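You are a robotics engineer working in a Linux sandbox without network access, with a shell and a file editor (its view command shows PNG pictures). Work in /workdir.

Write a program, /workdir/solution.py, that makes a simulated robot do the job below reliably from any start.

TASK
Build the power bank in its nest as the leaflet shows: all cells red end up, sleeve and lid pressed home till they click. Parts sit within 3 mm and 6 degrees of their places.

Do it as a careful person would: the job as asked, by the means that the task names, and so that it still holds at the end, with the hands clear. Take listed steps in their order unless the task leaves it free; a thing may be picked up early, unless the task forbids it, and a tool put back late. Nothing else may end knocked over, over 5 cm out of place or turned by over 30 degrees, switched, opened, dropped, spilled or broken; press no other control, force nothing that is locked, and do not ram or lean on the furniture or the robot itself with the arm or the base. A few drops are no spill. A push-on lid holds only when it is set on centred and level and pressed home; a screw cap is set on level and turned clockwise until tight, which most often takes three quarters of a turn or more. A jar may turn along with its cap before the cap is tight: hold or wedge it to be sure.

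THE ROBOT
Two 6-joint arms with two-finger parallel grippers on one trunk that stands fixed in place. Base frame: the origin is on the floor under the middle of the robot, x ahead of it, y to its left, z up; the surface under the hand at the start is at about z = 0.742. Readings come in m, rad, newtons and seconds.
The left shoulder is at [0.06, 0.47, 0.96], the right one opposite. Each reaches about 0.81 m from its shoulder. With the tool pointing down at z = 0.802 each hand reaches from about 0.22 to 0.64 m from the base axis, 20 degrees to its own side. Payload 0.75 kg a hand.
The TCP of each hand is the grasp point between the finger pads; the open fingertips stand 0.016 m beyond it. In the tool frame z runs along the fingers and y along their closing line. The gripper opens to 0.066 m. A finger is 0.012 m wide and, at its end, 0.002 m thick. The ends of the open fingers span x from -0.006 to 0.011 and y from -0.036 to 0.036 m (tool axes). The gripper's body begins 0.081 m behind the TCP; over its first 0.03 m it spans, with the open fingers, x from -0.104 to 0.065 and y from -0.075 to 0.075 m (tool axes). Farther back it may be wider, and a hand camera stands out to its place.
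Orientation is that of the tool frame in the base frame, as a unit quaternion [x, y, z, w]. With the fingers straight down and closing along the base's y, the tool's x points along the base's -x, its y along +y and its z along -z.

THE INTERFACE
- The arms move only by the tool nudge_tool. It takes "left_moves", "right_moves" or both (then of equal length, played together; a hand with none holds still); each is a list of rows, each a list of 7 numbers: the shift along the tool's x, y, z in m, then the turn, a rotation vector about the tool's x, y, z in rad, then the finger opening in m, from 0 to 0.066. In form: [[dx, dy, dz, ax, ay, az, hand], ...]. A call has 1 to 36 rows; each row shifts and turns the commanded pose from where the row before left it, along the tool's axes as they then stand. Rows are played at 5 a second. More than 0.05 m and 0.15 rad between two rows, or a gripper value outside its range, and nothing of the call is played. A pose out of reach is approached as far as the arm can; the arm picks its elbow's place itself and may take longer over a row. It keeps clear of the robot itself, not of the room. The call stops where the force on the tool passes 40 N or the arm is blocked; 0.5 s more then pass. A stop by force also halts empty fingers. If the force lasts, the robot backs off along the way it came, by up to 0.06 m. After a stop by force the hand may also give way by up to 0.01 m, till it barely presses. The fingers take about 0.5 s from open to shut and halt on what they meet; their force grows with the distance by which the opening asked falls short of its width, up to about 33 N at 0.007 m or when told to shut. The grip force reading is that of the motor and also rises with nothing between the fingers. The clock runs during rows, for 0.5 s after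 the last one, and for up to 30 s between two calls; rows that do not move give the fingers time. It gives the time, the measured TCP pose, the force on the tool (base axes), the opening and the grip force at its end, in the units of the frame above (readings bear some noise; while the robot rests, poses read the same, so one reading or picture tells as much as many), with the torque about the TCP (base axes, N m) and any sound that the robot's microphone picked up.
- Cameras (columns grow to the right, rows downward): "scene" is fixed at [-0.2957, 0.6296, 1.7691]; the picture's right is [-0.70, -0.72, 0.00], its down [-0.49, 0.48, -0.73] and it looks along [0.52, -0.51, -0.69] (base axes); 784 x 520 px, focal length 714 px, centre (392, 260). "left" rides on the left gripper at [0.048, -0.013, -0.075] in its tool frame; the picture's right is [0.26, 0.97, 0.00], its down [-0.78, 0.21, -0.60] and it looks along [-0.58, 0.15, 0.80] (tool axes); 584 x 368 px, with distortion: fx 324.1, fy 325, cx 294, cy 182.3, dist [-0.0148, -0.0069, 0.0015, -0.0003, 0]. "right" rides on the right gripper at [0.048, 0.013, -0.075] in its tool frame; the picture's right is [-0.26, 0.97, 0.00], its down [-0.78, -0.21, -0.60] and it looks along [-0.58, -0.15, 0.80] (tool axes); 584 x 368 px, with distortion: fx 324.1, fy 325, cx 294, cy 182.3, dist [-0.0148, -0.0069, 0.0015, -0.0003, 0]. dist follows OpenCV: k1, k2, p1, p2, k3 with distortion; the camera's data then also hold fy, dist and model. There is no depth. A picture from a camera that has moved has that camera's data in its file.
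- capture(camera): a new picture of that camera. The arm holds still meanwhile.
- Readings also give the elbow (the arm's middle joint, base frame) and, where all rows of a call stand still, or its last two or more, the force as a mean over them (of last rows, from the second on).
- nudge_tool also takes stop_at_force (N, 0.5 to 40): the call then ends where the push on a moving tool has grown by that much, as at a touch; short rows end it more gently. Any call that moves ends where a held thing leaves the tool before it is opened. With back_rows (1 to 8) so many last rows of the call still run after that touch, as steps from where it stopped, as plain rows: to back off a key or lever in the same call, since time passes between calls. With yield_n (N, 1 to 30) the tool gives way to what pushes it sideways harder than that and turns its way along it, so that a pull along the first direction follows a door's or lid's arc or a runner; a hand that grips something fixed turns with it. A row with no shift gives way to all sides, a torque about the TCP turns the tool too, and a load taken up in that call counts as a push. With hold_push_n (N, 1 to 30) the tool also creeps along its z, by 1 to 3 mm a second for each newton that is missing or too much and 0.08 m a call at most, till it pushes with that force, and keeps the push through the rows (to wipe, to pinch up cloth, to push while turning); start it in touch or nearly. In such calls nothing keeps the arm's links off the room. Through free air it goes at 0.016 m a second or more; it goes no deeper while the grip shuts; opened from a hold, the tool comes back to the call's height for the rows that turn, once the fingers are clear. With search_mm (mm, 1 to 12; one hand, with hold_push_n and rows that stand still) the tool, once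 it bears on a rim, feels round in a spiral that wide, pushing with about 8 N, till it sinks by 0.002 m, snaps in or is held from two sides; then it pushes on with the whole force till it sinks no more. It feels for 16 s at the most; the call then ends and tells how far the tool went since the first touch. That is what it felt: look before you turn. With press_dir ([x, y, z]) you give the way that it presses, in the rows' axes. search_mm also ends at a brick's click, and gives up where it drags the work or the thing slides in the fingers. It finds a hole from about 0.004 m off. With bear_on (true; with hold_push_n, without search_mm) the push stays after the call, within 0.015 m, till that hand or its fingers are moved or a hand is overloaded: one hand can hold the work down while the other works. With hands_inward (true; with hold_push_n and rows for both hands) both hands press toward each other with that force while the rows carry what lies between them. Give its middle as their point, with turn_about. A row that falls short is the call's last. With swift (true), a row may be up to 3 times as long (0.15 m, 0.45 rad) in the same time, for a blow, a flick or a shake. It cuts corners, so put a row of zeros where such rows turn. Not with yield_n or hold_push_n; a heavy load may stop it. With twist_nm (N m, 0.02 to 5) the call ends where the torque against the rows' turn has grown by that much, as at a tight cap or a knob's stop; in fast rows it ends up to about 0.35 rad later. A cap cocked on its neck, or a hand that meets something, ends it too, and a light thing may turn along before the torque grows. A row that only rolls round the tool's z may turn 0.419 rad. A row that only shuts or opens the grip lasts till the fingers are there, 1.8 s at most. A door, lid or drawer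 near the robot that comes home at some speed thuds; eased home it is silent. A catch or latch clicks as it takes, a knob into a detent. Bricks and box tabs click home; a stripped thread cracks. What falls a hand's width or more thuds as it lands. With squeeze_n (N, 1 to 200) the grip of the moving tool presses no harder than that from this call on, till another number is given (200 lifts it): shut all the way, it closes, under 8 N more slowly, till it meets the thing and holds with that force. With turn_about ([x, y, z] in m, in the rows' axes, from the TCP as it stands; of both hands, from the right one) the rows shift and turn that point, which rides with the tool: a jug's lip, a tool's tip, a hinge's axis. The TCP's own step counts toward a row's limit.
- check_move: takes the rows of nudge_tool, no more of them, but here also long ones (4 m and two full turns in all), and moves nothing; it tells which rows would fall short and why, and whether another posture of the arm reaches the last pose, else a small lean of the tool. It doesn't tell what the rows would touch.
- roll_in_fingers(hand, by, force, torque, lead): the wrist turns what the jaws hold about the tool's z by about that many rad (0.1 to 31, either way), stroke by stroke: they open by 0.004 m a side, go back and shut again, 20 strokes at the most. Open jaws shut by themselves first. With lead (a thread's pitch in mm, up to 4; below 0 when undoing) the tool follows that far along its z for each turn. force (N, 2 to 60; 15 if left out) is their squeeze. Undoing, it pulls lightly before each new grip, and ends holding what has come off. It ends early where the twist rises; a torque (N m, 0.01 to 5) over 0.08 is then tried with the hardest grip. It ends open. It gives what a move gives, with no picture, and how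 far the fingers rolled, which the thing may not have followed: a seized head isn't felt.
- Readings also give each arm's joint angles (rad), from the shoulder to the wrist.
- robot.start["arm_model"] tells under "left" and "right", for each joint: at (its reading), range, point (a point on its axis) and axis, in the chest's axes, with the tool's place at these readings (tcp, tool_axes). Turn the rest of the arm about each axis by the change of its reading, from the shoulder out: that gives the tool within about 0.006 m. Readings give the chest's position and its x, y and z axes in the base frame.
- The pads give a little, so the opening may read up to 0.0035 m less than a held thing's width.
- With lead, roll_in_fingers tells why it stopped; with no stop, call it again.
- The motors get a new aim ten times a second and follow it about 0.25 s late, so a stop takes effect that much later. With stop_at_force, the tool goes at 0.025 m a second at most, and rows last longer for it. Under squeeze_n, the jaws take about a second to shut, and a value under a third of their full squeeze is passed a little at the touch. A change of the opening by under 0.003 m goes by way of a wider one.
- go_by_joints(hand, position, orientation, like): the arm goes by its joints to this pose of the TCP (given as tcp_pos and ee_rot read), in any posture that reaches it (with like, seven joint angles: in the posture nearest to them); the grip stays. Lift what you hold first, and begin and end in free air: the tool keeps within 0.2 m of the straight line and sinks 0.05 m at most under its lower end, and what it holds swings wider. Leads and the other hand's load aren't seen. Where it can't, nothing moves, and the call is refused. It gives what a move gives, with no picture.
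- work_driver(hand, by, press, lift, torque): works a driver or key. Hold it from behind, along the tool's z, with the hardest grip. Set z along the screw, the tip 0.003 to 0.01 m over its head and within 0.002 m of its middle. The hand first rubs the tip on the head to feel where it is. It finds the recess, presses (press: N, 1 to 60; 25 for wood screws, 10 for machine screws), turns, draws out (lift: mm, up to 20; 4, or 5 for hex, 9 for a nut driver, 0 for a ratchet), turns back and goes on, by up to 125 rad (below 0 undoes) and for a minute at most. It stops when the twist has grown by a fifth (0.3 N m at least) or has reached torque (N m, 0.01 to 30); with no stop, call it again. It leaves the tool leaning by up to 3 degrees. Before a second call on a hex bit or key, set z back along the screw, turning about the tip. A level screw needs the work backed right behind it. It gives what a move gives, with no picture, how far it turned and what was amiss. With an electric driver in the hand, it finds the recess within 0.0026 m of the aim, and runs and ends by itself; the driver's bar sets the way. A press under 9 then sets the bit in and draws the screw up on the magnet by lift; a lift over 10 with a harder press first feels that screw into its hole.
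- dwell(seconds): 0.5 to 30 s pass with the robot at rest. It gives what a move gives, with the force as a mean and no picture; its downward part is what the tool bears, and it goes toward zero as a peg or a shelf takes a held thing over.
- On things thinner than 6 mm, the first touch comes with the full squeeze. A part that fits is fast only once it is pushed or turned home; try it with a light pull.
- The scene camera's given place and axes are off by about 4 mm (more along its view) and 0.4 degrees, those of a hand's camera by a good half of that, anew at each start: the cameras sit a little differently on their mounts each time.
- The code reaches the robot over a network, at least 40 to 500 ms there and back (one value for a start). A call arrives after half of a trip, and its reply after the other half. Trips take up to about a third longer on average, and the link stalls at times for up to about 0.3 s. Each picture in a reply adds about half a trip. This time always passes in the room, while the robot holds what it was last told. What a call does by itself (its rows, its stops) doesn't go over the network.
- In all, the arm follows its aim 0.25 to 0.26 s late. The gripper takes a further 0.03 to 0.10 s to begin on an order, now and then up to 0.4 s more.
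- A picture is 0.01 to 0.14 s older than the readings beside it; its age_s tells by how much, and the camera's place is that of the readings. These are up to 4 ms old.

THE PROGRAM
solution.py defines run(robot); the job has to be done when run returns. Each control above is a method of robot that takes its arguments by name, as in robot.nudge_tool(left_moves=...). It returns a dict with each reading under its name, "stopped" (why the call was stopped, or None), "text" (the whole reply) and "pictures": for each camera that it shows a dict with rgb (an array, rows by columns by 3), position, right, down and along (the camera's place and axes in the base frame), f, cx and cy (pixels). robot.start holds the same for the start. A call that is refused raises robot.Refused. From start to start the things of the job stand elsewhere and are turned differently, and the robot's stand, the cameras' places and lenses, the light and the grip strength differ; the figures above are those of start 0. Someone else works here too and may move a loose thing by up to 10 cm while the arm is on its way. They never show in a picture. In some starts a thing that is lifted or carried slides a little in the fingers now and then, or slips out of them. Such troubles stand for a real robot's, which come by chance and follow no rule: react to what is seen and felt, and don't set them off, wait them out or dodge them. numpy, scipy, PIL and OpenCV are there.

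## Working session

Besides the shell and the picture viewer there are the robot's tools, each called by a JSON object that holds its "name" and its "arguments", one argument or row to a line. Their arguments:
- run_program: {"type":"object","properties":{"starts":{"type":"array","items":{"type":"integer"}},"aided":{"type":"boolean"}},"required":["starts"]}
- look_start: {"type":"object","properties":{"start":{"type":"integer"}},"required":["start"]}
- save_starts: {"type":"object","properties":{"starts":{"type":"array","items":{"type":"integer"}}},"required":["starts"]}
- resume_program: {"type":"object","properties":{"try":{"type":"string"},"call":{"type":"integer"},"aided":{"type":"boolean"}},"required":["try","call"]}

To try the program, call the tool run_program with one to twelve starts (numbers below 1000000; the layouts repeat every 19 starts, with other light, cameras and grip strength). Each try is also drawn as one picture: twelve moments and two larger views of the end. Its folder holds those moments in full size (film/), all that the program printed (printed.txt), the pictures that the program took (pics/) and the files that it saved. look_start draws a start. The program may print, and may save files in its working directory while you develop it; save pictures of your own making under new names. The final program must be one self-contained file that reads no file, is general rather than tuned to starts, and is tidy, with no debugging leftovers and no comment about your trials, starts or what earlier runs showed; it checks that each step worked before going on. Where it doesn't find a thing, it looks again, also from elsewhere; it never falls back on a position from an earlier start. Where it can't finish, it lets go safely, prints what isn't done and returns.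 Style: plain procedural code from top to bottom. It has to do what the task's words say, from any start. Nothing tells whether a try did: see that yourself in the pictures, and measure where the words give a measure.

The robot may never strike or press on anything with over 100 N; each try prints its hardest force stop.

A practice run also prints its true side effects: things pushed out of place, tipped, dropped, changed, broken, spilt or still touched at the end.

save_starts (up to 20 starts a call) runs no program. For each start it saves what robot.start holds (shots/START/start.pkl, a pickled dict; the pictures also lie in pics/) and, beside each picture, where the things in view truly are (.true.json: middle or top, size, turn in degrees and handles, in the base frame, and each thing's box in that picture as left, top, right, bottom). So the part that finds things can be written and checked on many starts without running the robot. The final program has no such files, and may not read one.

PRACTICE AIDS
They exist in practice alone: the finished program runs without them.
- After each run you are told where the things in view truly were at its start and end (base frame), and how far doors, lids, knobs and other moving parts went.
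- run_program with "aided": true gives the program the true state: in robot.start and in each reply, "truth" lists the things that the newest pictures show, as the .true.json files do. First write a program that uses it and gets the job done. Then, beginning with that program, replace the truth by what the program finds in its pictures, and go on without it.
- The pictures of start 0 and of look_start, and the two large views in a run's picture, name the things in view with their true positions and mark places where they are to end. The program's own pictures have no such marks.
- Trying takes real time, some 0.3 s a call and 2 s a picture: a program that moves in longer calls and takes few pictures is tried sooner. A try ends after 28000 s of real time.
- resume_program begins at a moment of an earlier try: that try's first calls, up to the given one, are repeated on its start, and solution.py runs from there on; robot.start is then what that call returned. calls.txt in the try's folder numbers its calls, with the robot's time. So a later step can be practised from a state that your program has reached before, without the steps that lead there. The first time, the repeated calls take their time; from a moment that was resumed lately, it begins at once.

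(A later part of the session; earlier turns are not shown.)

{"name": "run_program", "arguments": {
  "starts": [131,132,133,134,135,136]
}}

```text
start 131: the program ran to its end; ended at 1097 s after 855 calls; force stops 0; side effects: none; picture: runs/071_start131/film.png
truly, at the start (base frame, m): bottom cap middle [0.406, -0.012, 0.749], turned 7.0 degrees; green contact board middle [0.511, -0.27, 0.756], turned -91.0 degrees; cell cage middle [0.378, 0.202, 0.782], turned -176.0 degrees; cell middle [0.556, 0.299, 0.774], turned 158.0 degrees; cell middle [0.639, 0.243, 0.772], turned 75.0 degrees; cell middle [0.645, 0.166, 0.772], turned -147.0 degrees; cell middle [0.422, 0.055, 0.774], turned -107.0 degrees; cell middle [0.501, 0.101, 0.779], turned 70.0 degrees; cell middle [0.414, -0.128, 0.751], turned -91.0 degrees; blue contact board middle [0.509, -0.37, 0.759], turned -91.0 degrees; red control board middle [0.507, -0.47, 0.76], turned -91.0 degrees; power button middle [0.339, -0.163, 0.748], turned -132.0 degrees; sleeve middle [0.399, -0.547, 0.781], turned -122.0 degrees; port lid middle [0.384, -0.229, 0.749], turned 96.0 degrees; cell stand middle [0.501, 0.161, 0.753], turned -90.0 degrees; board rest middle [0.509, -0.37, 0.748], turned -91.0 degrees
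truly, at the end (base frame, m): bottom cap middle [0.5, -0.1, 0.755], turned 90.0 degrees; red control board middle [0.5, -0.1, 0.836], turned -90.0 degrees; power button middle [0.488, -0.1, 0.84], turned -11.0 degrees; sleeve middle [0.5, -0.1, 0.795], turned 90.0 degrees; port lid middle [0.5, -0.1, 0.837], turned -90.0 degrees; board rest middle [0.509, -0.37, 0.748], turned -91.0 degrees; charger middle [0.343, -0.775, 0.753], turned -90.0 degrees; boxed phone middle [0.22, -0.775, 0.75], turned -88.0 degrees; cell stand middle [0.5, 0.16, 0.753], turned -90.0 degrees; cable box middle [0.44, -0.775, 0.749], turned -92.0 degrees
Setback: the cage is not where it was.
Setback: the right arm did not get there (stopped in row 7 (right hand): the held thing left the tool; the commanded pose is now the measured one).
The power bank is built; sleeve and lid have clicked.
c1~ cap green cage~ cage~ cage c1 c6 c4 c5 c4 c2 c3 blue red button sq23:0.3 sleeve <snap> [red -0.3 -0.2] lid P <snap> | calls 855 views 145 cpu 135 MB 298

start 132: the program ran to its end; ended at 1038 s after 787 calls; force stops 0; side effects: none; picture: runs/071_start132/film.png
truly, at the start (base frame, m): bottom cap middle [0.415, -0.129, 0.749], turned 170.0 degrees; green contact board middle [0.565, -0.17, 0.756], turned -90.0 degrees; cell cage middle [0.461, 0.342, 0.782], turned -3.0 degrees; cell middle [0.681, 0.365, 0.772], turned -4.0 degrees; cell middle [0.638, 0.288, 0.772], turned -69.0 degrees; cell middle [0.434, 0.165, 0.774], turned -125.0 degrees; cell middle [0.501, 0.182, 0.774], turned -52.0 degrees; cell middle [0.559, 0.209, 0.779], turned 71.0 degrees; cell middle [0.406, 0.106, 0.774], turned 179.0 degrees; blue contact board middle [0.565, -0.27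, 0.759], turned -90.0 degrees; red control board middle [0.565, -0.37, 0.76], turned -90.0 degrees; power button middle [0.468, 0.069, 0.748], turned -109.0 degrees; sleeve middle [0.46, -0.379, 0.781], turned -62.0 degrees; port lid middle [0.434, -0.246, 0.749], turned 17.0 degrees; board rest middle [0.565, -0.27, 0.748], turned -90.0 degrees; cell stand middle [0.557, 0.269, 0.753], turned -89.0 degrees
truly, at the end (base frame, m): bottom cap middle [0.55, 0.0, 0.755], turned -90.0 degrees; red control board middle [0.551, 0.0, 0.836], turned -90.0 degrees; power button middle [0.54, 0.001, 0.84], turned -147.0 degrees; sleeve middle [0.55, 0.0, 0.795], turned 89.0 degrees; port lid middle [0.55, 0.0, 0.837], turned -91.0 degrees; boxed phone middle [0.27, -0.675, 0.75], turned -88.0 degrees; charger middle [0.393, -0.675, 0.753], turned -90.0 degrees; cable box middle [0.49, -0.675, 0.749], turned -92.0 degrees; cell stand middle [0.557, 0.27, 0.753], turned -89.0 degrees; board rest middle [0.565, -0.27, 0.748], turned -90.0 degrees
Setback: the cage does not sit in its place.
The power bank is built; sleeve and lid have clicked.
cap green cage cage c4 c5 c6 c3 c2 c1 blue red button sq3:0.3 sleeve <snap> [red -0.9 0.9] lid P <snap> | calls 787 views 141 cpu 141 MB 287

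start 133: the program ran to its end; ended at 952 s after 688 calls; force stops 0; side effects: none; picture: runs/071_start133/film.png
truly, at the start (base frame, m): bottom cap middle [0.288, -0.068, 0.749], turned 90.0 degrees; green contact board middle [0.411, -0.188, 0.756], turned -93.0 degrees; cell cage middle [0.322, 0.296, 0.782], turned 54.0 degrees; cell middle [0.484, 0.282, 0.772], turned -49.0 degrees; cell middle [0.415, 0.305, 0.779], turned -50.0 degrees; cell middle [0.415, 0.265, 0.779], turned -10.0 degrees; cell middle [0.415, 0.225, 0.779], turned 30.0 degrees; cell middle [0.299, 0.186, 0.774], turned -163.0 degrees; cell middle [0.315, 0.066, 0.774], turned 27.0 degrees; blue contact board middle [0.405, -0.288, 0.759], turned -93.0 degrees; red control board middle [0.399, -0.387, 0.76], turned -93.0 degrees; sleeve middle [0.297, -0.441, 0.781], turned -167.0 degrees; port lid middle [0.239, 0.064, 0.749], turned -74.0 degrees; cell stand middle [0.415, 0.245, 0.753], turned -90.0 degrees; leaflet middle [0.57, -0.006, 0.873], turned -91.0 degrees; board rest middle [0.405, -0.288, 0.748], turned -93.0 degrees
truly, at the end (base frame, m): bottom cap middle [0.4, 0.0, 0.755], turned -90.0 degrees; cell cage middle [0.4, -0.001, 0.797], turned -90.0 degrees; cell middle [0.412, 0.022, 0.791], turned 75.0 degrees; cell middle [0.39, 0.022, 0.791], turned 28.0 degrees; blue contact board middle [0.399, -0.001, 0.827], turned 89.0 degrees; red control board middle [0.4, 0.0, 0.836], turned -91.0 degrees; power button middle [0.388, 0.0, 0.84], turned 19.0 degrees; sleeve middle [0.4, 0.0, 0.795], turned 90.0 degrees; port lid middle [0.4, 0.0, 0.837], turned -90.0 degrees; board rest middle [0.405, -0.288, 0.748], turned -93.0 degrees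; charger middle [0.243, -0.675, 0.753], turned -90.0 degrees; cable box middle [0.34, -0.675, 0.749], turned -92.0 degrees; cell stand middle [0.414, 0.246, 0.753], turned -90.0 degrees; boxed phone middle [0.12, -0.675, 0.75], turned -88.0 degrees
The power bank is built; sleeve and lid have clicked.
cap green cage c1 c4 c5 c3 c2 c6 blue red button sq3:-0.9 sleeve <snap> [red -1.3 0.3] lid P <snap> | calls 688 views 120 cpu 135 MB 283

start 134: the program ran to its end; ended at 1126 s after 765 calls; force stops 0; side effects: none; picture: runs/071_start134/film.png
truly, at the start (base frame, m): bottom cap middle [0.261, 0.011, 0.749], turned 180.0 degrees; green contact board middle [0.414, -0.25, 0.756], turned -92.0 degrees; cell cage middle [0.312, 0.334, 0.782], turned -61.0 degrees; cell middle [0.264, 0.267, 0.774], turned -21.0 degrees; cell middle [0.484, 0.142, 0.772], turned 141.0 degrees; cell middle [0.323, 0.164, 0.774], turned -68.0 degrees; cell middle [0.34, 0.118, 0.774], turned 87.0 degrees; cell middle [0.275, 0.073, 0.774], turned 78.0 degrees; cell middle [0.272, -0.057, 0.774], turned -4.0 degrees; blue contact board middle [0.411, -0.35, 0.759], turned -92.0 degrees; red control board middle [0.408, -0.45, 0.76], turned -92.0 degrees; sleeve middle [0.301, -0.356, 0.781], turned -163.0 degrees; port lid middle [0.278, -0.115, 0.749], turned 175.0 degrees; leaflet middle [0.572, -0.155, 0.873], turned -90.0 degrees; board rest middle [0.411, -0.35, 0.748], turned -92.0 degrees; cell stand middle [0.415, 0.145, 0.753], turned -90.0 degrees
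truly, at the end (base frame, m): bottom cap middle [0.4, -0.1, 0.755], turned 90.0 degrees; cell cage middle [0.4, -0.1, 0.797], turned 90.0 degrees; cell middle [0.41, -0.121, 0.791], turned 166.0 degrees; cell middle [0.388, -0.122, 0.791], turned -172.0 degrees; blue contact board middle [0.4, -0.1, 0.827], turned 90.0 degrees; red control board middle [0.399, -0.1, 0.836], turned -90.0 degrees; sleeve middle [0.4, -0.1, 0.795], turned 90.0 degrees; port lid middle [0.4, -0.1, 0.837], turned -90.0 degrees; board rest middle [0.411, -0.35, 0.748], turned -92.0 degrees; charger middle [0.243, -0.775, 0.753], turned -90.0 degrees; cell stand middle [0.415, 0.145, 0.753], turned -90.0 degrees; cable box middle [0.34, -0.775, 0.749], turned -92.0 degrees
The power bank is built; sleeve and lid have clicked.
cap green cage c6 c2 c5 c3 c1 c4 blue red button sq3:-0.0 sleeve <snap> [red -1.4 -0.6] lid P <snap> | calls 765 views 140 cpu 158 MB 283

start 135: the program ran to its end; ended at 1104 s after 726 calls; force stops 0; side effects: none; picture: runs/071_start135/film.png
truly, at the start (base frame, m): bottom cap middle [0.326, -0.039, 0.749], turned 22.0 degrees; green contact board middle [0.465, -0.22, 0.756], turned -90.0 degrees; cell cage middle [0.445, 0.407, 0.782], turned 91.0 degrees; cell middle [0.379, 0.336, 0.774], turned 134.0 degrees; cell middle [0.561, 0.253, 0.772], turned 169.0 degrees; cell middle [0.465, 0.215, 0.779], turned -10.0 degrees; cell middle [0.516, 0.182, 0.774], turned 95.0 degrees; cell middle [0.353, 0.045, 0.774], turned 109.0 degrees; cell middle [0.362, -0.142, 0.774], turned -126.0 degrees; blue contact board middle [0.465, -0.32, 0.759], turned -90.0 degrees; red control board middle [0.465, -0.42, 0.76], turned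 -90.0 degrees; power button middle [0.353, -0.194, 0.748], turned 164.0 degrees; sleeve middle [0.334, -0.413, 0.781], turned -106.0 degrees; port lid middle [0.352, -0.306, 0.749], turned 157.0 degrees; board rest middle [0.465, -0.32, 0.748], turned -90.0 degrees; leaflet middle [0.629, -0.062, 0.873], turned -90.0 degrees
truly, at the end (base frame, m): bottom cap middle [0.451, -0.049, 0.755], turned 90.0 degrees; red control board middle [0.451, -0.05, 0.836], turned -89.0 degrees; power button middle [0.439, -0.05, 0.84], turned -8.0 degrees; sleeve middle [0.451, -0.049, 0.795], turned 90.0 degrees; port lid middle [0.451, -0.049, 0.839], turned -90.0 degrees; board rest middle [0.465, -0.32, 0.748], turned -90.0 degrees; charger middle [0.293, -0.725, 0.753], turned -90.0 degrees; boxed phone middle [0.17, -0.725, 0.75], turned -88.0 degrees; cable box middle [0.39, -0.725, 0.749], turned -92.0 degrees; cell stand middle [0.465, 0.195, 0.753], turned -90.0 degrees; divider middle [0.268, 0.805, 0.787], turned 0.0 degrees; divider middle [0.3, 0.805, 0.787], turned 0.0 degrees; divider middle [0.236, 0.805, 0.787], turned 0.0 degrees; divider middle [0.332, 0.805, 0.787], turned 0.0 degrees; divider middle [0.362, 0.805, 0.787], turned 0.0 degrees; divider stand middle [0.315, 0.805, 0.753], turned -90.0 degrees
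The power bank is built; sleeve and lid have clicked.
cap green cage c2 c6 c1 c3 c5 c4 blue red button sq4:1.3 sleeve <snap> [red 0.2 -0.8] lid <snap> | calls 726 views 121 cpu 117 MB 287

start 136: the program ran to its end; ended at 1495 s after 920 calls; force stops 0; side effects: none; picture: runs/071_start136/film.png
truly, at the start (base frame, m): bottom cap middle [0.389, 0.126, 0.749], turned -121.0 degrees; green contact board middle [0.514, -0.225, 0.756], turned -94.0 degrees; cell cage middle [0.385, 0.392, 0.782], turned -170.0 degrees; cell middle [0.603, 0.346, 0.749], turned -93.0 degrees; cell middle [0.447, 0.31, 0.774], turned -27.0 degrees; cell middle [0.611, 0.234, 0.749], turned 93.0 degrees; cell middle [0.519, 0.161, 0.779], turned 30.0 degrees; cell middle [0.543, 0.017, 0.756], turned -103.0 degrees; cell middle [0.503, -0.039, 0.781], turned 166.0 degrees; blue contact board middle [0.508, -0.325, 0.759], turned -94.0 degrees; red control board middle [0.502, -0.425, 0.76], turned -94.0 degrees; power button middle [0.435, -0.264, 0.748], turned -80.0 degrees; sleeve middle [0.38, -0.367, 0.781], turned -52.0 degrees; port lid middle [0.375, -0.034, 0.749], turned -89.0 degrees; cell stand middle [0.519, 0.181, 0.753], turned -90.0 degrees; board rest middle [0.508, -0.325, 0.748], turned -94.0 degrees
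truly, at the end (base frame, m): bottom cap middle [0.5, -0.05, 0.755], turned -90.0 degrees; red control board middle [0.5, -0.05, 0.836], turned -90.0 degrees; power button middle [0.488, -0.05, 0.84], turned 50.0 degrees; sleeve middle [0.5, -0.05, 0.795], turned -91.0 degrees; port lid middle [0.5, -0.05, 0.837], turned -91.0 degrees; board rest middle [0.508, -0.325, 0.748], turned -94.0 degrees; charger middle [0.343, -0.725, 0.753], turned -90.0 degrees; boxed phone middle [0.22, -0.725, 0.75], turned -88.0 degrees; cable box middle [0.44, -0.725, 0.749], turned -92.0 degrees; cell stand middle [0.517, 0.182, 0.753], turned -91.0 degrees
The power bank is built; sleeve and lid have clicked.
c5~ c2~ c2~ c1~ c1~ c3~ c3~ cap green cage c5 c1 c2 c6 c3 c4 blue red button sq3:0.3 sleeve <snap> [red -1.1 -0.5] lid P <snap> | calls 920 views 160 cpu 189 MB 283
```

View /workdir/runs/071_start134/film.png

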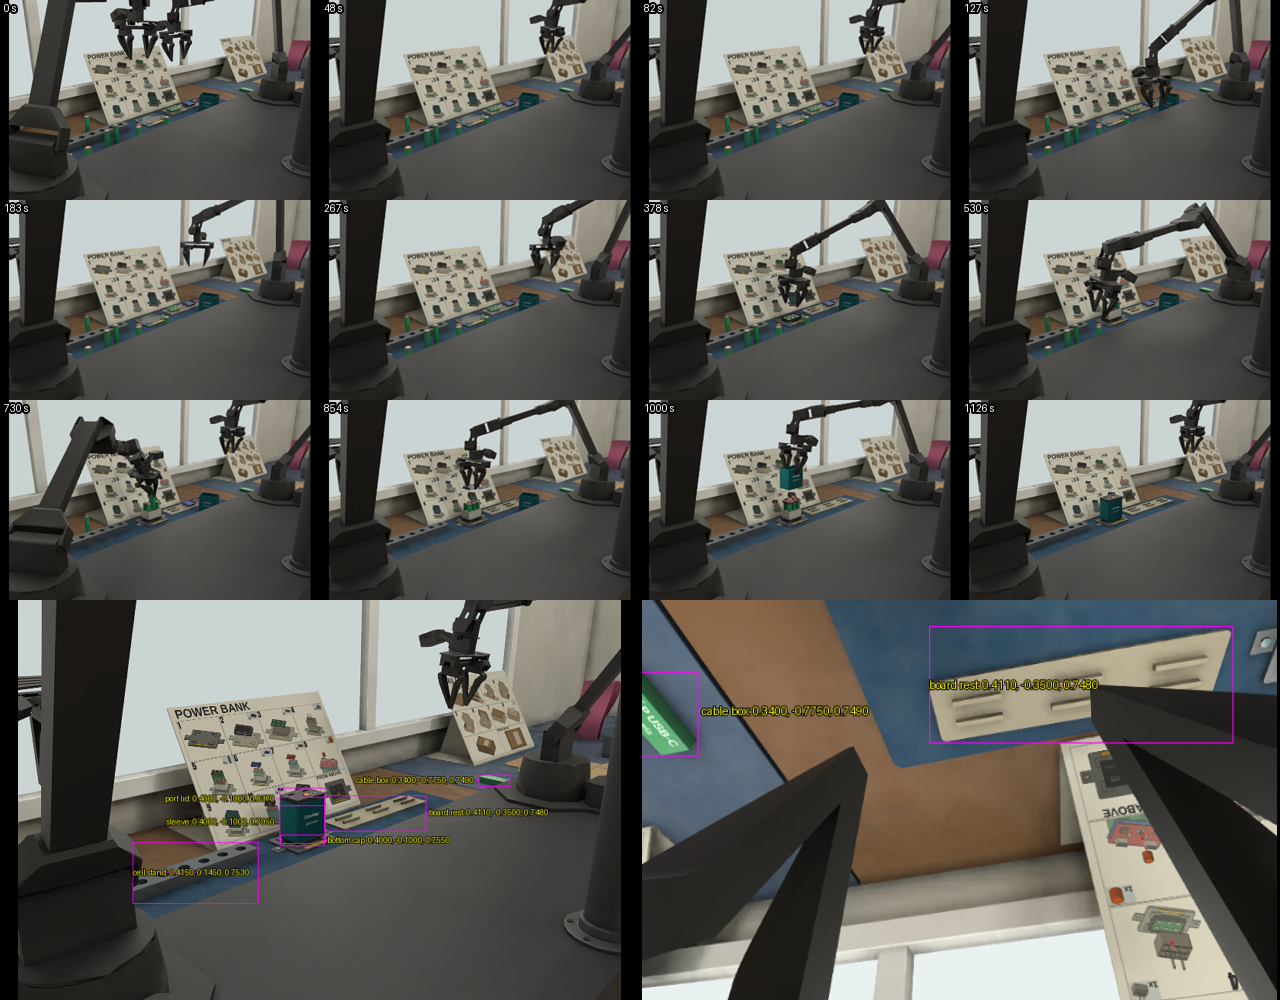

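```bash
cd /workdir; n=$(grep -n "== cage" runs/071_start132/dbg.txt | head -1 | cut -d: -f1); tail -n +$n runs/071_start132/dbg.txt | cut -c1-200 | sed -n 12,95p
```

```text
[173]        1.0 -1.4 -7.0 p -4.7 s 3.5 F 4.5 -3.3 -10.5
[174]        0.3 -1.6 -2.8 p -5.3 s 0.0 F -2.5 -6.0 -10.3
[175]        -0.1 0.0 -3.0 p -5.1 s 2.5 F -2.0 -6.0 -10.0
[179]   look43l: 
[179]   SWUNG 9.7 -0.9 2.8 0.1 14.9 -0.5
[179]     load 0.89/0.9 True
[179]   held 9.8 -1.0 3.3 0.1 14.2 -0.6 gap 0.0448
[179]   way cage held seat  left cost 6.7 final True tilt 58 camup False tip -18.4 0.9 26.9 lift 0 to 550.7 -2.3 757.2 t 0.1
[183]   look44l: 
[183]   SWUNG 1.2 0.9 -1.8 -0.0 0.0 -0.0
[183]     load 0.92/1.0 True
[186]   look45l: nest? 1.00/0.0/0.0 cap? 0.50/0.0/0.0
[186]     load 0.93/1.0 True
[186]        1.7 -1.2 -16.7 p -8.7 s 3.6 F -2.6 -9.6 -14.4
[187]        0.5 -0.4 -15.0 p -6.9 s 2.7 F -3.2 -6.5 -15.9
[188]        0.4 0.0 -12.1 p -7.0 s 2.5 F -2.5 -6.6 -15.5
[190]     load 0.92/0.9 True
[190]   look46l: cage 0.92/0.9/0.1 nest? 0.95/0.1/0.0 cap? 0.48/0.1/0.0
[190]        0.4 0.0 -8.5 p -8.1 s 2.5 F -1.4 -7.7 -15.1
[191]        0.5 -0.2 -6.2 p -7.9 s 2.5 F -2.1 -7.3 -16.4
[192]        -0.3 0.2 -2.8 p -8.8 s 2.5  -1.7 -9.4 -15.1
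[193]        -0.1 0.4 -0.9 p -8.2 s 2.4  -1.4 -9.6 -13.0
[194]   at -0.3 -0.7 -0.6 0.3 0.2 -0.5 lift 0.0 p -7.3
[201]   look47l: cage 0.85/0.8/3.8
[201]   sits False -0.2 -3.1 2.2 -3.4 -0.2 -0.5
[201]   sits False -0.3 -2.8 2.1 -3.1 -0.1 -0.4
[203]   face 550.5 -3.0 838.8 cage left
[204]   look48l: nest? 0.93/0.1/0.0 cap? 0.43/0.1/0.0 cage 0.94/0.8/1.2
[204]   sits False 0.7 -4.0 2.0 -3.7 -0.6 -0.5
[207]   face 551.1 -3.6 838.7 cage right
[208]   look49r: nest 0.87/0.2/0.0 cap? 0.33/0.1/0.0 cage 0.90/0.8/0.8
[208]   sits False 0.0 -4.1 2.6 -3.0 -0.3 -0.4
[211]   face 550.7 -4.2 839.2 cage left
[211] !! Setback: the cage does not sit in its place.
[214]   face 550.7 -4.2 799.5 cage right
[215]   look50r: nest 0.91/0.3/0.0 stand? 1.00/0.1/0.0 cage 0.95/0.9/0.2 cell 1 0.71/0.6/0.1 cell 2 0.87/1.0/2.6 cell 3 0.68/0.3/0.9 cell 4 0.74/0.2/0.8 cell 5? 1.00/0.1/0.0 button 0.73/0.8/0.1
[215]   face 550.8 -2.6 757.0 green None
[215]   sits False -0.0 -4.2 2.4 -3.1 -0.2 -0.4
[215]   way cage  seat  right cost 9.9 final True tilt 44 camup True tip 16.0 -0.0 21.4 lift 0 to 550.7 -2.3 757.2 t 0.2
[215] == cage at 550.7 -4.3 799.4 yaw -91 tilt 3 right final True t 323
[218]   look51r: nest 0.85/0.9/0.0 cage 0.92/1.0/0.4 cell 5 0.80/0.9/0.1 button 0.74/1.0/0.0
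[221]   look52r: nest 0.83/0.8/0.0 cage 0.94/1.0/0.0 cell 5 0.76/0.5/0.0 button 0.73/1.0/0.0
[221]        -0.3 1.3 -70.6 p -1.1 s 8.0 F -0.4 -5.9 -1.1
[222]        0.3 1.2 -58.9 p -4.6 s 8.0 F 2.2 -9.6 -4.9
[223]        1.6 1.4 -50.2 p -5.3 s 8.0 F 2.9 -8.2 -8.9
[224]        1.8 0.7 -40.0 p -7.5 s 8.0 F 2.0 -9.1 -13.8
[225]        1.2 -0.0 -32.9 p -6.6 s 8.0 F -2.1 -5.0 -20.3
[226]        0.8 0.2 -24.2 p -7.3 s 8.0 F -1.9 -8.0 -15.9
[227]        0.6 0.5 -16.1 p -7.4 s 8.0 F -1.9 -7.0 -17.9
[228]        0.4 0.6 -7.9 p -7.6 s 3.9 F -1.4 -6.4 -19.8
[229]        -1.0 -0.1 -3.4 p -8.1 s 2.5 F 2.1 -8.5 -17.2
[230]        -2.2 -0.5 -3.0 p -6.1 s 0.0 F 2.8 -8.9 -11.1
[231]        -2.3 -0.8 -1.3 p -7.8 s 0.0 F 3.5 -19.3 3.2
[235]   look53r: 
[235]     load 0.96/0.5 True
[235]   held 9.6 0.5 -6.9 -1.9 0.7 -0.7 gap 0.0449
[235]   way cage held seat  right cost 11.9 final True tilt 43 camup True tip 18.0 0.0 10.0 lift 0 to 550.7 -2.4 757.2 t 0.2
[238]   look54r: nest 0.97/0.4/0.0 cap 0.56/0.3/0.2
[238]     load 0.97/0.5 True
[241]   look55r: nest 0.96/0.3/0.0 cap 0.56/0.3/0.1
[241]     load 0.97/0.5 True
[241]        1.0 1.7 -15.9 p -9.4 s 3.1 F 4.4 -9.7 -19.3
[242]        -0.9 -0.2 -14.4 p -7.8 s 2.5 F 3.6 -8.5 -16.8
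[243]        -1.5 -1.0 -13.9 p -5.9 s 0.0 F 4.1 -13.3 -1.6
[245]     load 0.97/0.5 True
[245]   look56r: cage 0.97/0.5/0.0 nest 0.94/0.3/0.0 cap 0.56/0.3/0.3
[245]        1.2 -0.5 -7.9 p -11.5 s 0.0 F 2.5 -21.5 -4.2
[246]        0.7 0.3 -7.6 p -11.8 s 2.5 F -2.0 -17.7 -12.2
[247]        0.3 0.4 -7.8 p -9.2 s 2.5 F -0.9 -10.8 -18.5
[248]        0.3 0.7 -6.0 p -8.5 s 2.5 F -0.5 -9.0 -18.8
[249]        -0.6 0.0 -3.8 p -8.2 s 2.5 F 2.1 -11.1 -14.0
[250]        -1.0 -0.1 -3.0 p -6.5 s 2.5  2.4 -11.1 -8.0
[251]        -1.2 -0.3 -1.4 p -5.6 s 2.5  2.8 -11.9 -3.8
[252]        -1.2 -0.3 -0.6 p -4.0 s 2.1  3.4 -11.0 -0.9
[253]        -1.5 -0.4 -0.5 p -2.3 s 2.0  5.9 -12.3 3.6
[254]        -1.5 -0.5 -0.6 p -0.3 s 2.1  6.7 -10.8 5.9
[255]        -1.6 -0.5 -0.6 p 1.7 s 2.1  7.3 -8.5 6.8
[256]        -1.7 -0.6 -0.7 p 3.8 s 0.2  7.8 -6.2 8.0
[257]        -1.6 -0.6 -0.8 p 4.0 s 0.0  7.9 -8.3 11.9
[258]        -1.4 -0.4 -0.8 p 4.0 s 0.0  7.7 -9.1 13.0
[259]   at 1.0 0.0 0.7 1.5 -0.5 -1.1 lift 0.0 p 3.9
[266]   look57r: nest 0.89/0.6/0.2 cap 0.46/0.3/0.2 cage 0.94/0.9/0.6
[266]   sits True -0.2 0.2 0.5 0.7 -0.2 -0.5
[266]   way cell 1  seat  left cost 6.5 final True tilt 30 camup False tip 2.0 0.0 52.5 lift 10 to 540.1 19.9 758.8 t 0.8
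```

```bash
cd /workdir && ls runs/071_start134/pics/*.png | tail -2; python - <<'E'
import glob,cv2,numpy as np
ims=[]
for s in range(131,137):
    f=sorted(glob.glob(f'/workdir/runs/071_start{s}/pics/*.png'))[-1];ims.append(cv2.imread(f)[::-1,::-1])
cv2.imwrite('/workdir/v/a.png',np.vstack([np.hstack(ims[:3]),np.hstack(ims[3:])]))
E
```

```text
runs/071_start134/pics/800_right.png
runs/071_start134/pics/820_right.png
```

View /workdir/v/a.png

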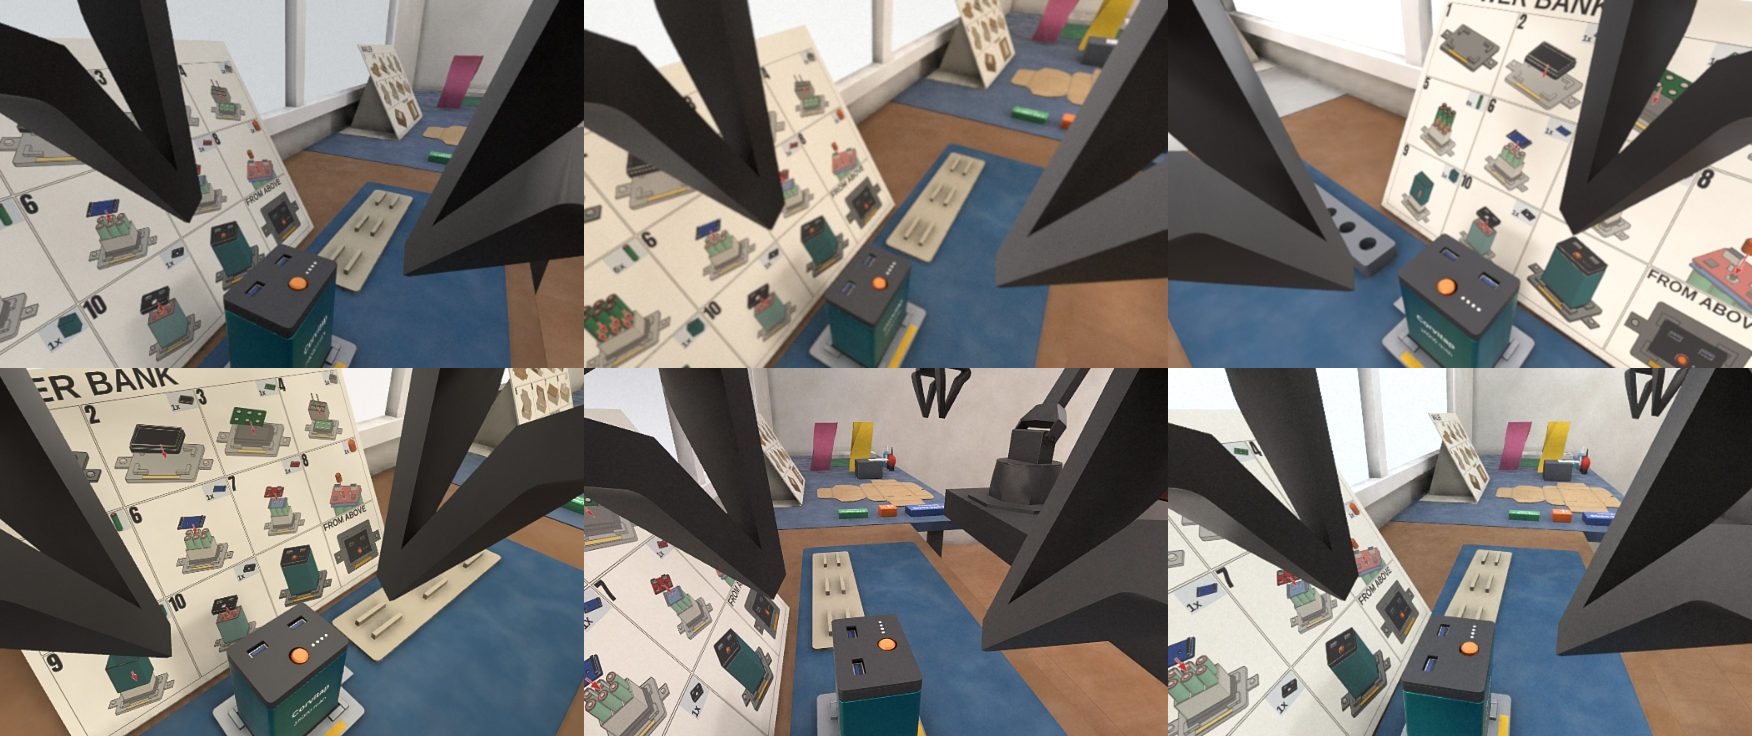

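{"name": "run_program", "arguments": {
  "starts": [137,138,139,140,141,142]
}}

```text
start 137: the program ran to its end; ended at 1095 s after 726 calls; force stops 0; side effects: none; picture: runs/072_start137/film.png
truly, at the start (base frame, m): bottom cap middle [0.348, 0.08, 0.749], turned -175.0 degrees; green contact board middle [0.46, -0.214, 0.756], turned -87.0 degrees; cell cage middle [0.352, 0.297, 0.782], turned -160.0 degrees; cell middle [0.605, 0.341, 0.772], turned -56.0 degrees; cell middle [0.465, 0.305, 0.779], turned -50.0 degrees; cell middle [0.282, 0.234, 0.774], turned 79.0 degrees; cell middle [0.392, 0.187, 0.774], turned -22.0 degrees; cell middle [0.283, 0.153, 0.774], turned 177.0 degrees; cell middle [0.302, -0.025, 0.774], turned -118.0 degrees; blue contact board middle [0.466, -0.314, 0.759], turned -87.0 degrees; red control board middle [0.472, -0.413, 0.76], turned -87.0 degrees; power button middle [0.317, -0.395, 0.748], turned -179.0 degrees; sleeve middle [0.34, -0.288, 0.781], turned 173.0 degrees; port lid middle [0.341, -0.14, 0.749], turned 29.0 degrees; cell stand middle [0.465, 0.245, 0.753], turned -90.0 degrees; leaflet middle [0.624, 0.0, 0.873], turned -90.0 degrees
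truly, at the end (base frame, m): bottom cap middle [0.45, 0.0, 0.755], turned -90.0 degrees; red control board middle [0.45, 0.0, 0.836], turned -91.0 degrees; power button middle [0.438, 0.0, 0.84], turned 59.0 degrees; sleeve middle [0.45, 0.0, 0.795], turned 91.0 degrees; port lid middle [0.45, 0.0, 0.837], turned -89.0 degrees; charger middle [0.293, -0.675, 0.753], turned -90.0 degrees; board rest middle [0.466, -0.314, 0.748], turned -87.0 degrees; boxed phone middle [0.17, -0.675, 0.75], turned -88.0 degrees; cable box middle [0.39, -0.675, 0.749], turned -92.0 degrees; cell stand middle [0.464, 0.245, 0.753], turned -90.0 degrees
Setback: the sleeve is not where it was.
The power bank is built; sleeve and lid have clicked.
cap green cage c2 c6 c1 c5 c4 c3 blue red button sq3:0.9 sleeve sleeve <snap> [red -0.3 -0.7] lid P <snap> | calls 726 views 129 cpu 123 MB 283

start 138: the program ran to its end; ended at 1397 s after 975 calls; force stops 0; side effects: none; picture: runs/072_start138/film.png
truly, at the start (base frame, m): bottom cap middle [0.307, 0.161, 0.749], turned 101.0 degrees; green contact board middle [0.361, -0.243, 0.756], turned -83.0 degrees; cell cage middle [0.245, 0.004, 0.782], turned -58.0 degrees; cell middle [0.296, 0.282, 0.774], turned 153.0 degrees; cell middle [0.302, 0.233, 0.774], turned -81.0 degrees; cell middle [0.509, 0.237, 0.772], turned 37.0 degrees; cell middle [0.415, 0.175, 0.779], turned 30.0 degrees; cell middle [0.319, 0.023, 0.774], turned -34.0 degrees; cell middle [0.305, -0.097, 0.774], turned 46.0 degrees; blue contact board middle [0.374, -0.342, 0.759], turned -83.0 degrees; red control board middle [0.387, -0.441, 0.76], turned -83.0 degrees; power button middle [0.298, -0.162, 0.748], turned 20.0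 degrees; sleeve middle [0.57, -0.382, 0.779], turned 116.0 degrees; port lid middle [0.259, -0.426, 0.749], turned 12.0 degrees; leaflet middle [0.574, -0.05, 0.873], turned -90.0 degrees; board rest middle [0.374, -0.342, 0.748], turned -83.0 degrees
truly, at the end (base frame, m): bottom cap middle [0.4, -0.05, 0.755], turned 90.0 degrees; red control board middle [0.4, -0.051, 0.836], turned -90.0 degrees; power button middle [0.389, -0.051, 0.84], turned 157.0 degrees; sleeve middle [0.4, -0.05, 0.795], turned -90.0 degrees; port lid middle [0.4, -0.05, 0.837], turned -90.0 degrees; board rest middle [0.374, -0.342, 0.748], turned -83.0 degrees; charger middle [0.243, -0.725, 0.753], turned -90.0 degrees; cable box middle [0.34, -0.725, 0.749], turned -92.0 degrees; cell stand middle [0.414, 0.196, 0.753], turned -90.0 degrees; boxed phone middle [0.12, -0.725, 0.75], turned -88.0 degrees; divider middle [0.282, 0.805, 0.787], turned 0.0 degrees; divider middle [0.25, 0.805, 0.787], turned 0.0 degrees; divider middle [0.312, 0.805, 0.787], turned 0.0 degrees; divider middle [0.218, 0.805, 0.787], turned 0.0 degrees; divider middle [0.346, 0.805, 0.787], turned 0.0 degrees; divider middle [0.186, 0.805, 0.787], turned 0.0 degrees
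Setback: the cap is not where it was.
Setback: the left arm did not get there (stopped in row 8 (left hand): the held thing left the tool; the commanded pose is now the measured one).
Setback: the left arm did not get there (stopped in row 10 (left hand): the held thing left the tool; the commanded pose is now the measured one).
Setback: no way is found to take the cap to its place.
The power bank is built; sleeve and lid have clicked.
cap cap cap c5~ c5~ slide cap~ cap~ cap green cage c6 c5 c2 c1 c3 c4 blue red button sq3:-0.2 sleeve <snap> [red -0.3 -1.6] lid P <snap> | calls 975 views 164 cpu 221 MB 282

start 139: the program ran to its end; ended at 2743 s after 1393 calls; force stops 0; side effects: wb button on the floor; picture: runs/072_start139/film.png
truly, at the start (base frame, m): bottom cap middle [0.381, 0.144, 0.749], turned -37.0 degrees; green contact board middle [0.464, -0.216, 0.756], turned -87.0 degrees; cell cage middle [0.37, 0.306, 0.782], turned 65.0 degrees; cell middle [0.297, 0.27, 0.774], turned -86.0 degrees; cell middle [0.632, 0.286, 0.772], turned 39.0 degrees; cell middle [0.465, 0.265, 0.779], turned -10.0 degrees; cell middle [0.465, 0.225, 0.779], turned 30.0 degrees; cell middle [0.465, 0.185, 0.779], turned 70.0 degrees; cell middle [0.325, 0.064, 0.774], turned -103.0 degrees; blue contact board middle [0.47, -0.316, 0.759], turned -87.0 degrees; red control board middle [0.476, -0.415, 0.76], turned -87.0 degrees; power button middle [0.357, -0.002, 0.748], turned 52.0 degrees; sleeve middle [0.321, -0.328, 0.781], turned -161.0 degrees; port lid middle [0.333, -0.127, 0.749], turned 110.0 degrees; cell stand middle [0.465, 0.245, 0.753], turned -90.0 degrees; board rest middle [0.47, -0.316, 0.748], turned -87.0 degrees
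truly, at the end (base frame, m): bottom cap middle [0.447, 0.002, 0.786], turned 117.0 degrees; cell middle [0.36, -0.043, 0.768], turned 162.0 degrees; cell middle [0.367, -0.064, 0.769], turned 125.0 degrees; cell middle [0.349, -0.015, 0.763], turned 112.0 degrees; blue contact board middle [0.328, -0.069, 0.752], turned -74.0 degrees; red control board middle [0.307, -0.074, 0.75], turned -90.0 degrees; sleeve middle [0.411, -0.017, 0.779], turned 117.0 degrees; port lid middle [0.298, -0.144, 0.749], turned 110.0 degrees; charger middle [0.293, -0.675, 0.753], turned -90.0 degrees; board rest middle [0.47, -0.316, 0.748], turned -87.0 degrees; boxed phone middle [0.17, -0.675, 0.75], turned -88.0 degrees; cable box middle [0.39, -0.675, 0.749], turned -92.0 degrees; cell stand middle [0.463, 0.246, 0.753], turned -90.0 degrees
Setback: the right arm did not get there (stopped in row 1 (right hand): the held thing left the tool; the commanded pose is now the measured one).
Setback: no way is found to take the sleeve to its place.
Setback: no way is found to take the sleeve to its place.
Setback: no way is found to take the sleeve to its place.
Setback: no way is found to take the sleeve to its place.
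Setback: no way is found to take the sleeve to its place.
Setback: no way is found to take the sleeve to its place.
Not done: sleeve, lid.
cap green cage c3 c6 c4 c5 c2 c1 blue red button sq25:1.4 sleeve slide <snap> <thud, thud> | calls 1393 views 285 cpu 814 MB 283

start 140: the program ran to its end; ended at 1172 s after 818 calls; force stops 1, the hardest at 44 N; side effects: none; picture: runs/072_start140/film.png
truly, at the start (base frame, m): bottom cap middle [0.319, -0.03, 0.749], turned 151.0 degrees; green contact board middle [0.465, -0.17, 0.756], turned -90.0 degrees; cell cage middle [0.395, 0.305, 0.782], turned 103.0 degrees; cell middle [0.449, 0.414, 0.774], turned 38.0 degrees; cell middle [0.554, 0.339, 0.749], turned 87.0 degrees; cell middle [0.359, 0.229, 0.774], turned -162.0 degrees; cell middle [0.468, 0.2, 0.779], turned 32.0 degrees; cell middle [0.355, 0.106, 0.774], turned 59.0 degrees; cell middle [0.399, 0.079, 0.774], turned -38.0 degrees; blue contact board middle [0.465, -0.27, 0.759], turned -90.0 degrees; red control board middle [0.465, -0.37, 0.76], turned -90.0 degrees; power button middle [0.374, -0.233, 0.748], turned 152.0 degrees; sleeve middle [0.341, -0.374, 0.781], turned -165.0 degrees; port lid middle [0.361, -0.16, 0.749], turned 107.0 degrees; cell stand middle [0.467, 0.22, 0.753], turned -88.0 degrees; leaflet middle [0.624, 0.042, 0.873], turned -89.0 degrees
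truly, at the end (base frame, m): bottom cap middle [0.45, 0.0, 0.755], turned 90.0 degrees; red control board middle [0.449, 0.0, 0.836], turned -89.0 degrees; power button middle [0.439, 0.0, 0.84], turned -107.0 degrees; sleeve middle [0.45, 0.0, 0.795], turned 89.0 degrees; port lid middle [0.45, 0.0, 0.837], turned -91.0 degrees; charger middle [0.293, -0.675, 0.753], turned -90.0 degrees; boxed phone middle [0.17, -0.675, 0.75], turned -88.0 degrees; cable box middle [0.39, -0.675, 0.749], turned -92.0 degrees; board rest middle [0.465, -0.27, 0.748], turned -90.0 degrees; cell stand middle [0.467, 0.221, 0.753], turned -88.0 degrees
Setback: the left arm did not get there (stopped in row 1 (left hand): the force on the tool passed its limit at 44 N (the readings are from after the stop); the commanded pose is now the measured one).
Setback: the cell does not stand where it was put.
The power bank is built; sleeve and lid have clicked.
c1~ c1~ c1~ cap green cage c1 c4 c5 c2 c6 c3 blue red button sq3:1.4 sleeve <snap> [red -1.9 -0.9] lid P <snap> | calls 818 views 135 cpu 138 MB 287

start 141: the program ran to its end; ended at 971 s after 757 calls; force stops 0; side effects: none; picture: runs/072_start141/film.png
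truly, at the start (base frame, m): bottom cap middle [0.367, 0.374, 0.749], turned -179.0 degrees; green contact board middle [0.444, -0.153, 0.756], turned -94.0 degrees; cell cage middle [0.341, 0.153, 0.782], turned 174.0 degrees; cell middle [0.608, 0.377, 0.772], turned -46.0 degrees; cell middle [0.345, 0.312, 0.774], turned 64.0 degrees; cell middle [0.397, 0.29, 0.774], turned -68.0 degrees; cell middle [0.461, 0.21, 0.779], turned 31.0 degrees; cell middle [0.498, 0.077, 0.774], turned -96.0 degrees; cell middle [0.306, 0.038, 0.774], turned 36.0 degrees; blue contact board middle [0.438, -0.253, 0.759], turned -94.0 degrees; red control board middle [0.432, -0.352, 0.76], turned -94.0 degrees; power button middle [0.515, -0.301, 0.748], turned 126.0 degrees; sleeve middle [0.334, -0.148, 0.781], turned 58.0 degrees; port lid middle [0.369, 0.027, 0.749], turned 84.0 degrees; cell stand middle [0.46, 0.23, 0.753], turned -89.0 degrees; board rest middle [0.438, -0.253, 0.748], turned -94.0 degrees
truly, at the end (base frame, m): bottom cap middle [0.45, 0.0, 0.755], turned -90.0 degrees; red control board middle [0.451, -0.001, 0.836], turned -90.0 degrees; power button middle [0.44, -0.001, 0.84], turned 55.0 degrees; sleeve middle [0.45, 0.0, 0.795], turned -89.0 degrees; port lid middle [0.45, 0.0, 0.837], turned -89.0 degrees; charger middle [0.293, -0.675, 0.753], turned -90.0 degrees; boxed phone middle [0.17, -0.675, 0.75], turned -88.0 degrees; cable box middle [0.39, -0.675, 0.749], turned -92.0 degrees; board rest middle [0.438, -0.253, 0.748], turned -94.0 degrees; cell stand middle [0.458, 0.231, 0.753], turned -90.0 degrees
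Setback: the cell is no longer in the fingers.
The power bank is built; sleeve and lid have clicked.
cap green cage c4 c3 c3 c6 c1 c2 c5 blue red button sq3:-0.3 sleeve <snap> [red -0.0 0.3] lid~ lid P <snap> | calls 757 views 129 cpu 134 MB 287

start 142: the program ran to its end; ended at 1186 s after 936 calls; force stops 0; side effects: none; picture: runs/072_start142/film.png
truly, at the start (base frame, m): bottom cap middle [0.378, -0.061, 0.749], turned -129.0 degrees; green contact board middle [0.498, -0.159, 0.756], turned -91.0 degrees; cell cage middle [0.372, 0.233, 0.782], turned 145.0 degrees; cell middle [0.58, 0.351, 0.772], turned -129.0 degrees; cell middle [0.415, 0.375, 0.774], turned 138.0 degrees; cell middle [0.502, 0.258, 0.779], turned -3.0 degrees; cell middle [0.506, 0.218, 0.779], turned 37.0 degrees; cell middle [0.345, 0.125, 0.774], turned 86.0 degrees; cell middle [0.437, 0.157, 0.774], turned 18.0 degrees; blue contact board middle [0.496, -0.259, 0.759], turned -91.0 degrees; red control board middle [0.495, -0.359, 0.76], turned -91.0 degrees; power button middle [0.363, -0.297, 0.748], turned -25.0 degrees; sleeve middle [0.42, -0.448, 0.781], turned -2.0 degrees; port lid middle [0.372, -0.204, 0.749], turned -122.0 degrees; board rest middle [0.496, -0.259, 0.748], turned -91.0 degrees; cell stand middle [0.504, 0.238, 0.753], turned -83.0 degrees
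truly, at the end (base frame, m): bottom cap middle [0.5, 0.0, 0.755], turned -90.0 degrees; red control board middle [0.501, 0.0, 0.836], turned -92.0 degrees; power button middle [0.49, 0.0, 0.84], turned -174.0 degrees; sleeve middle [0.5, 0.0, 0.795], turned -90.0 degrees; port lid middle [0.5, 0.0, 0.837], turned -90.0 degrees; charger middle [0.343, -0.675, 0.753], turned -90.0 degrees; boxed phone middle [0.22, -0.675, 0.75], turned -88.0 degrees; cable box middle [0.44, -0.675, 0.749], turned -92.0 degrees; board rest middle [0.496, -0.259, 0.748], turned -91.0 degrees; cell stand middle [0.503, 0.238, 0.753], turned -83.0 degrees
Setback: the cell is no longer in the fingers.
Setback: the lid is not where it was.
The power bank is built; sleeve and lid have clicked.
cap green cage c3 c2 c1 c6 c6 c5 c4 blue red button sq3:0.1 sleeve <snap> [red 0.6 -0.6] lid lid P <pop> <snap> S P <snap> | calls 936 views 151 cpu 149 MB 295
```

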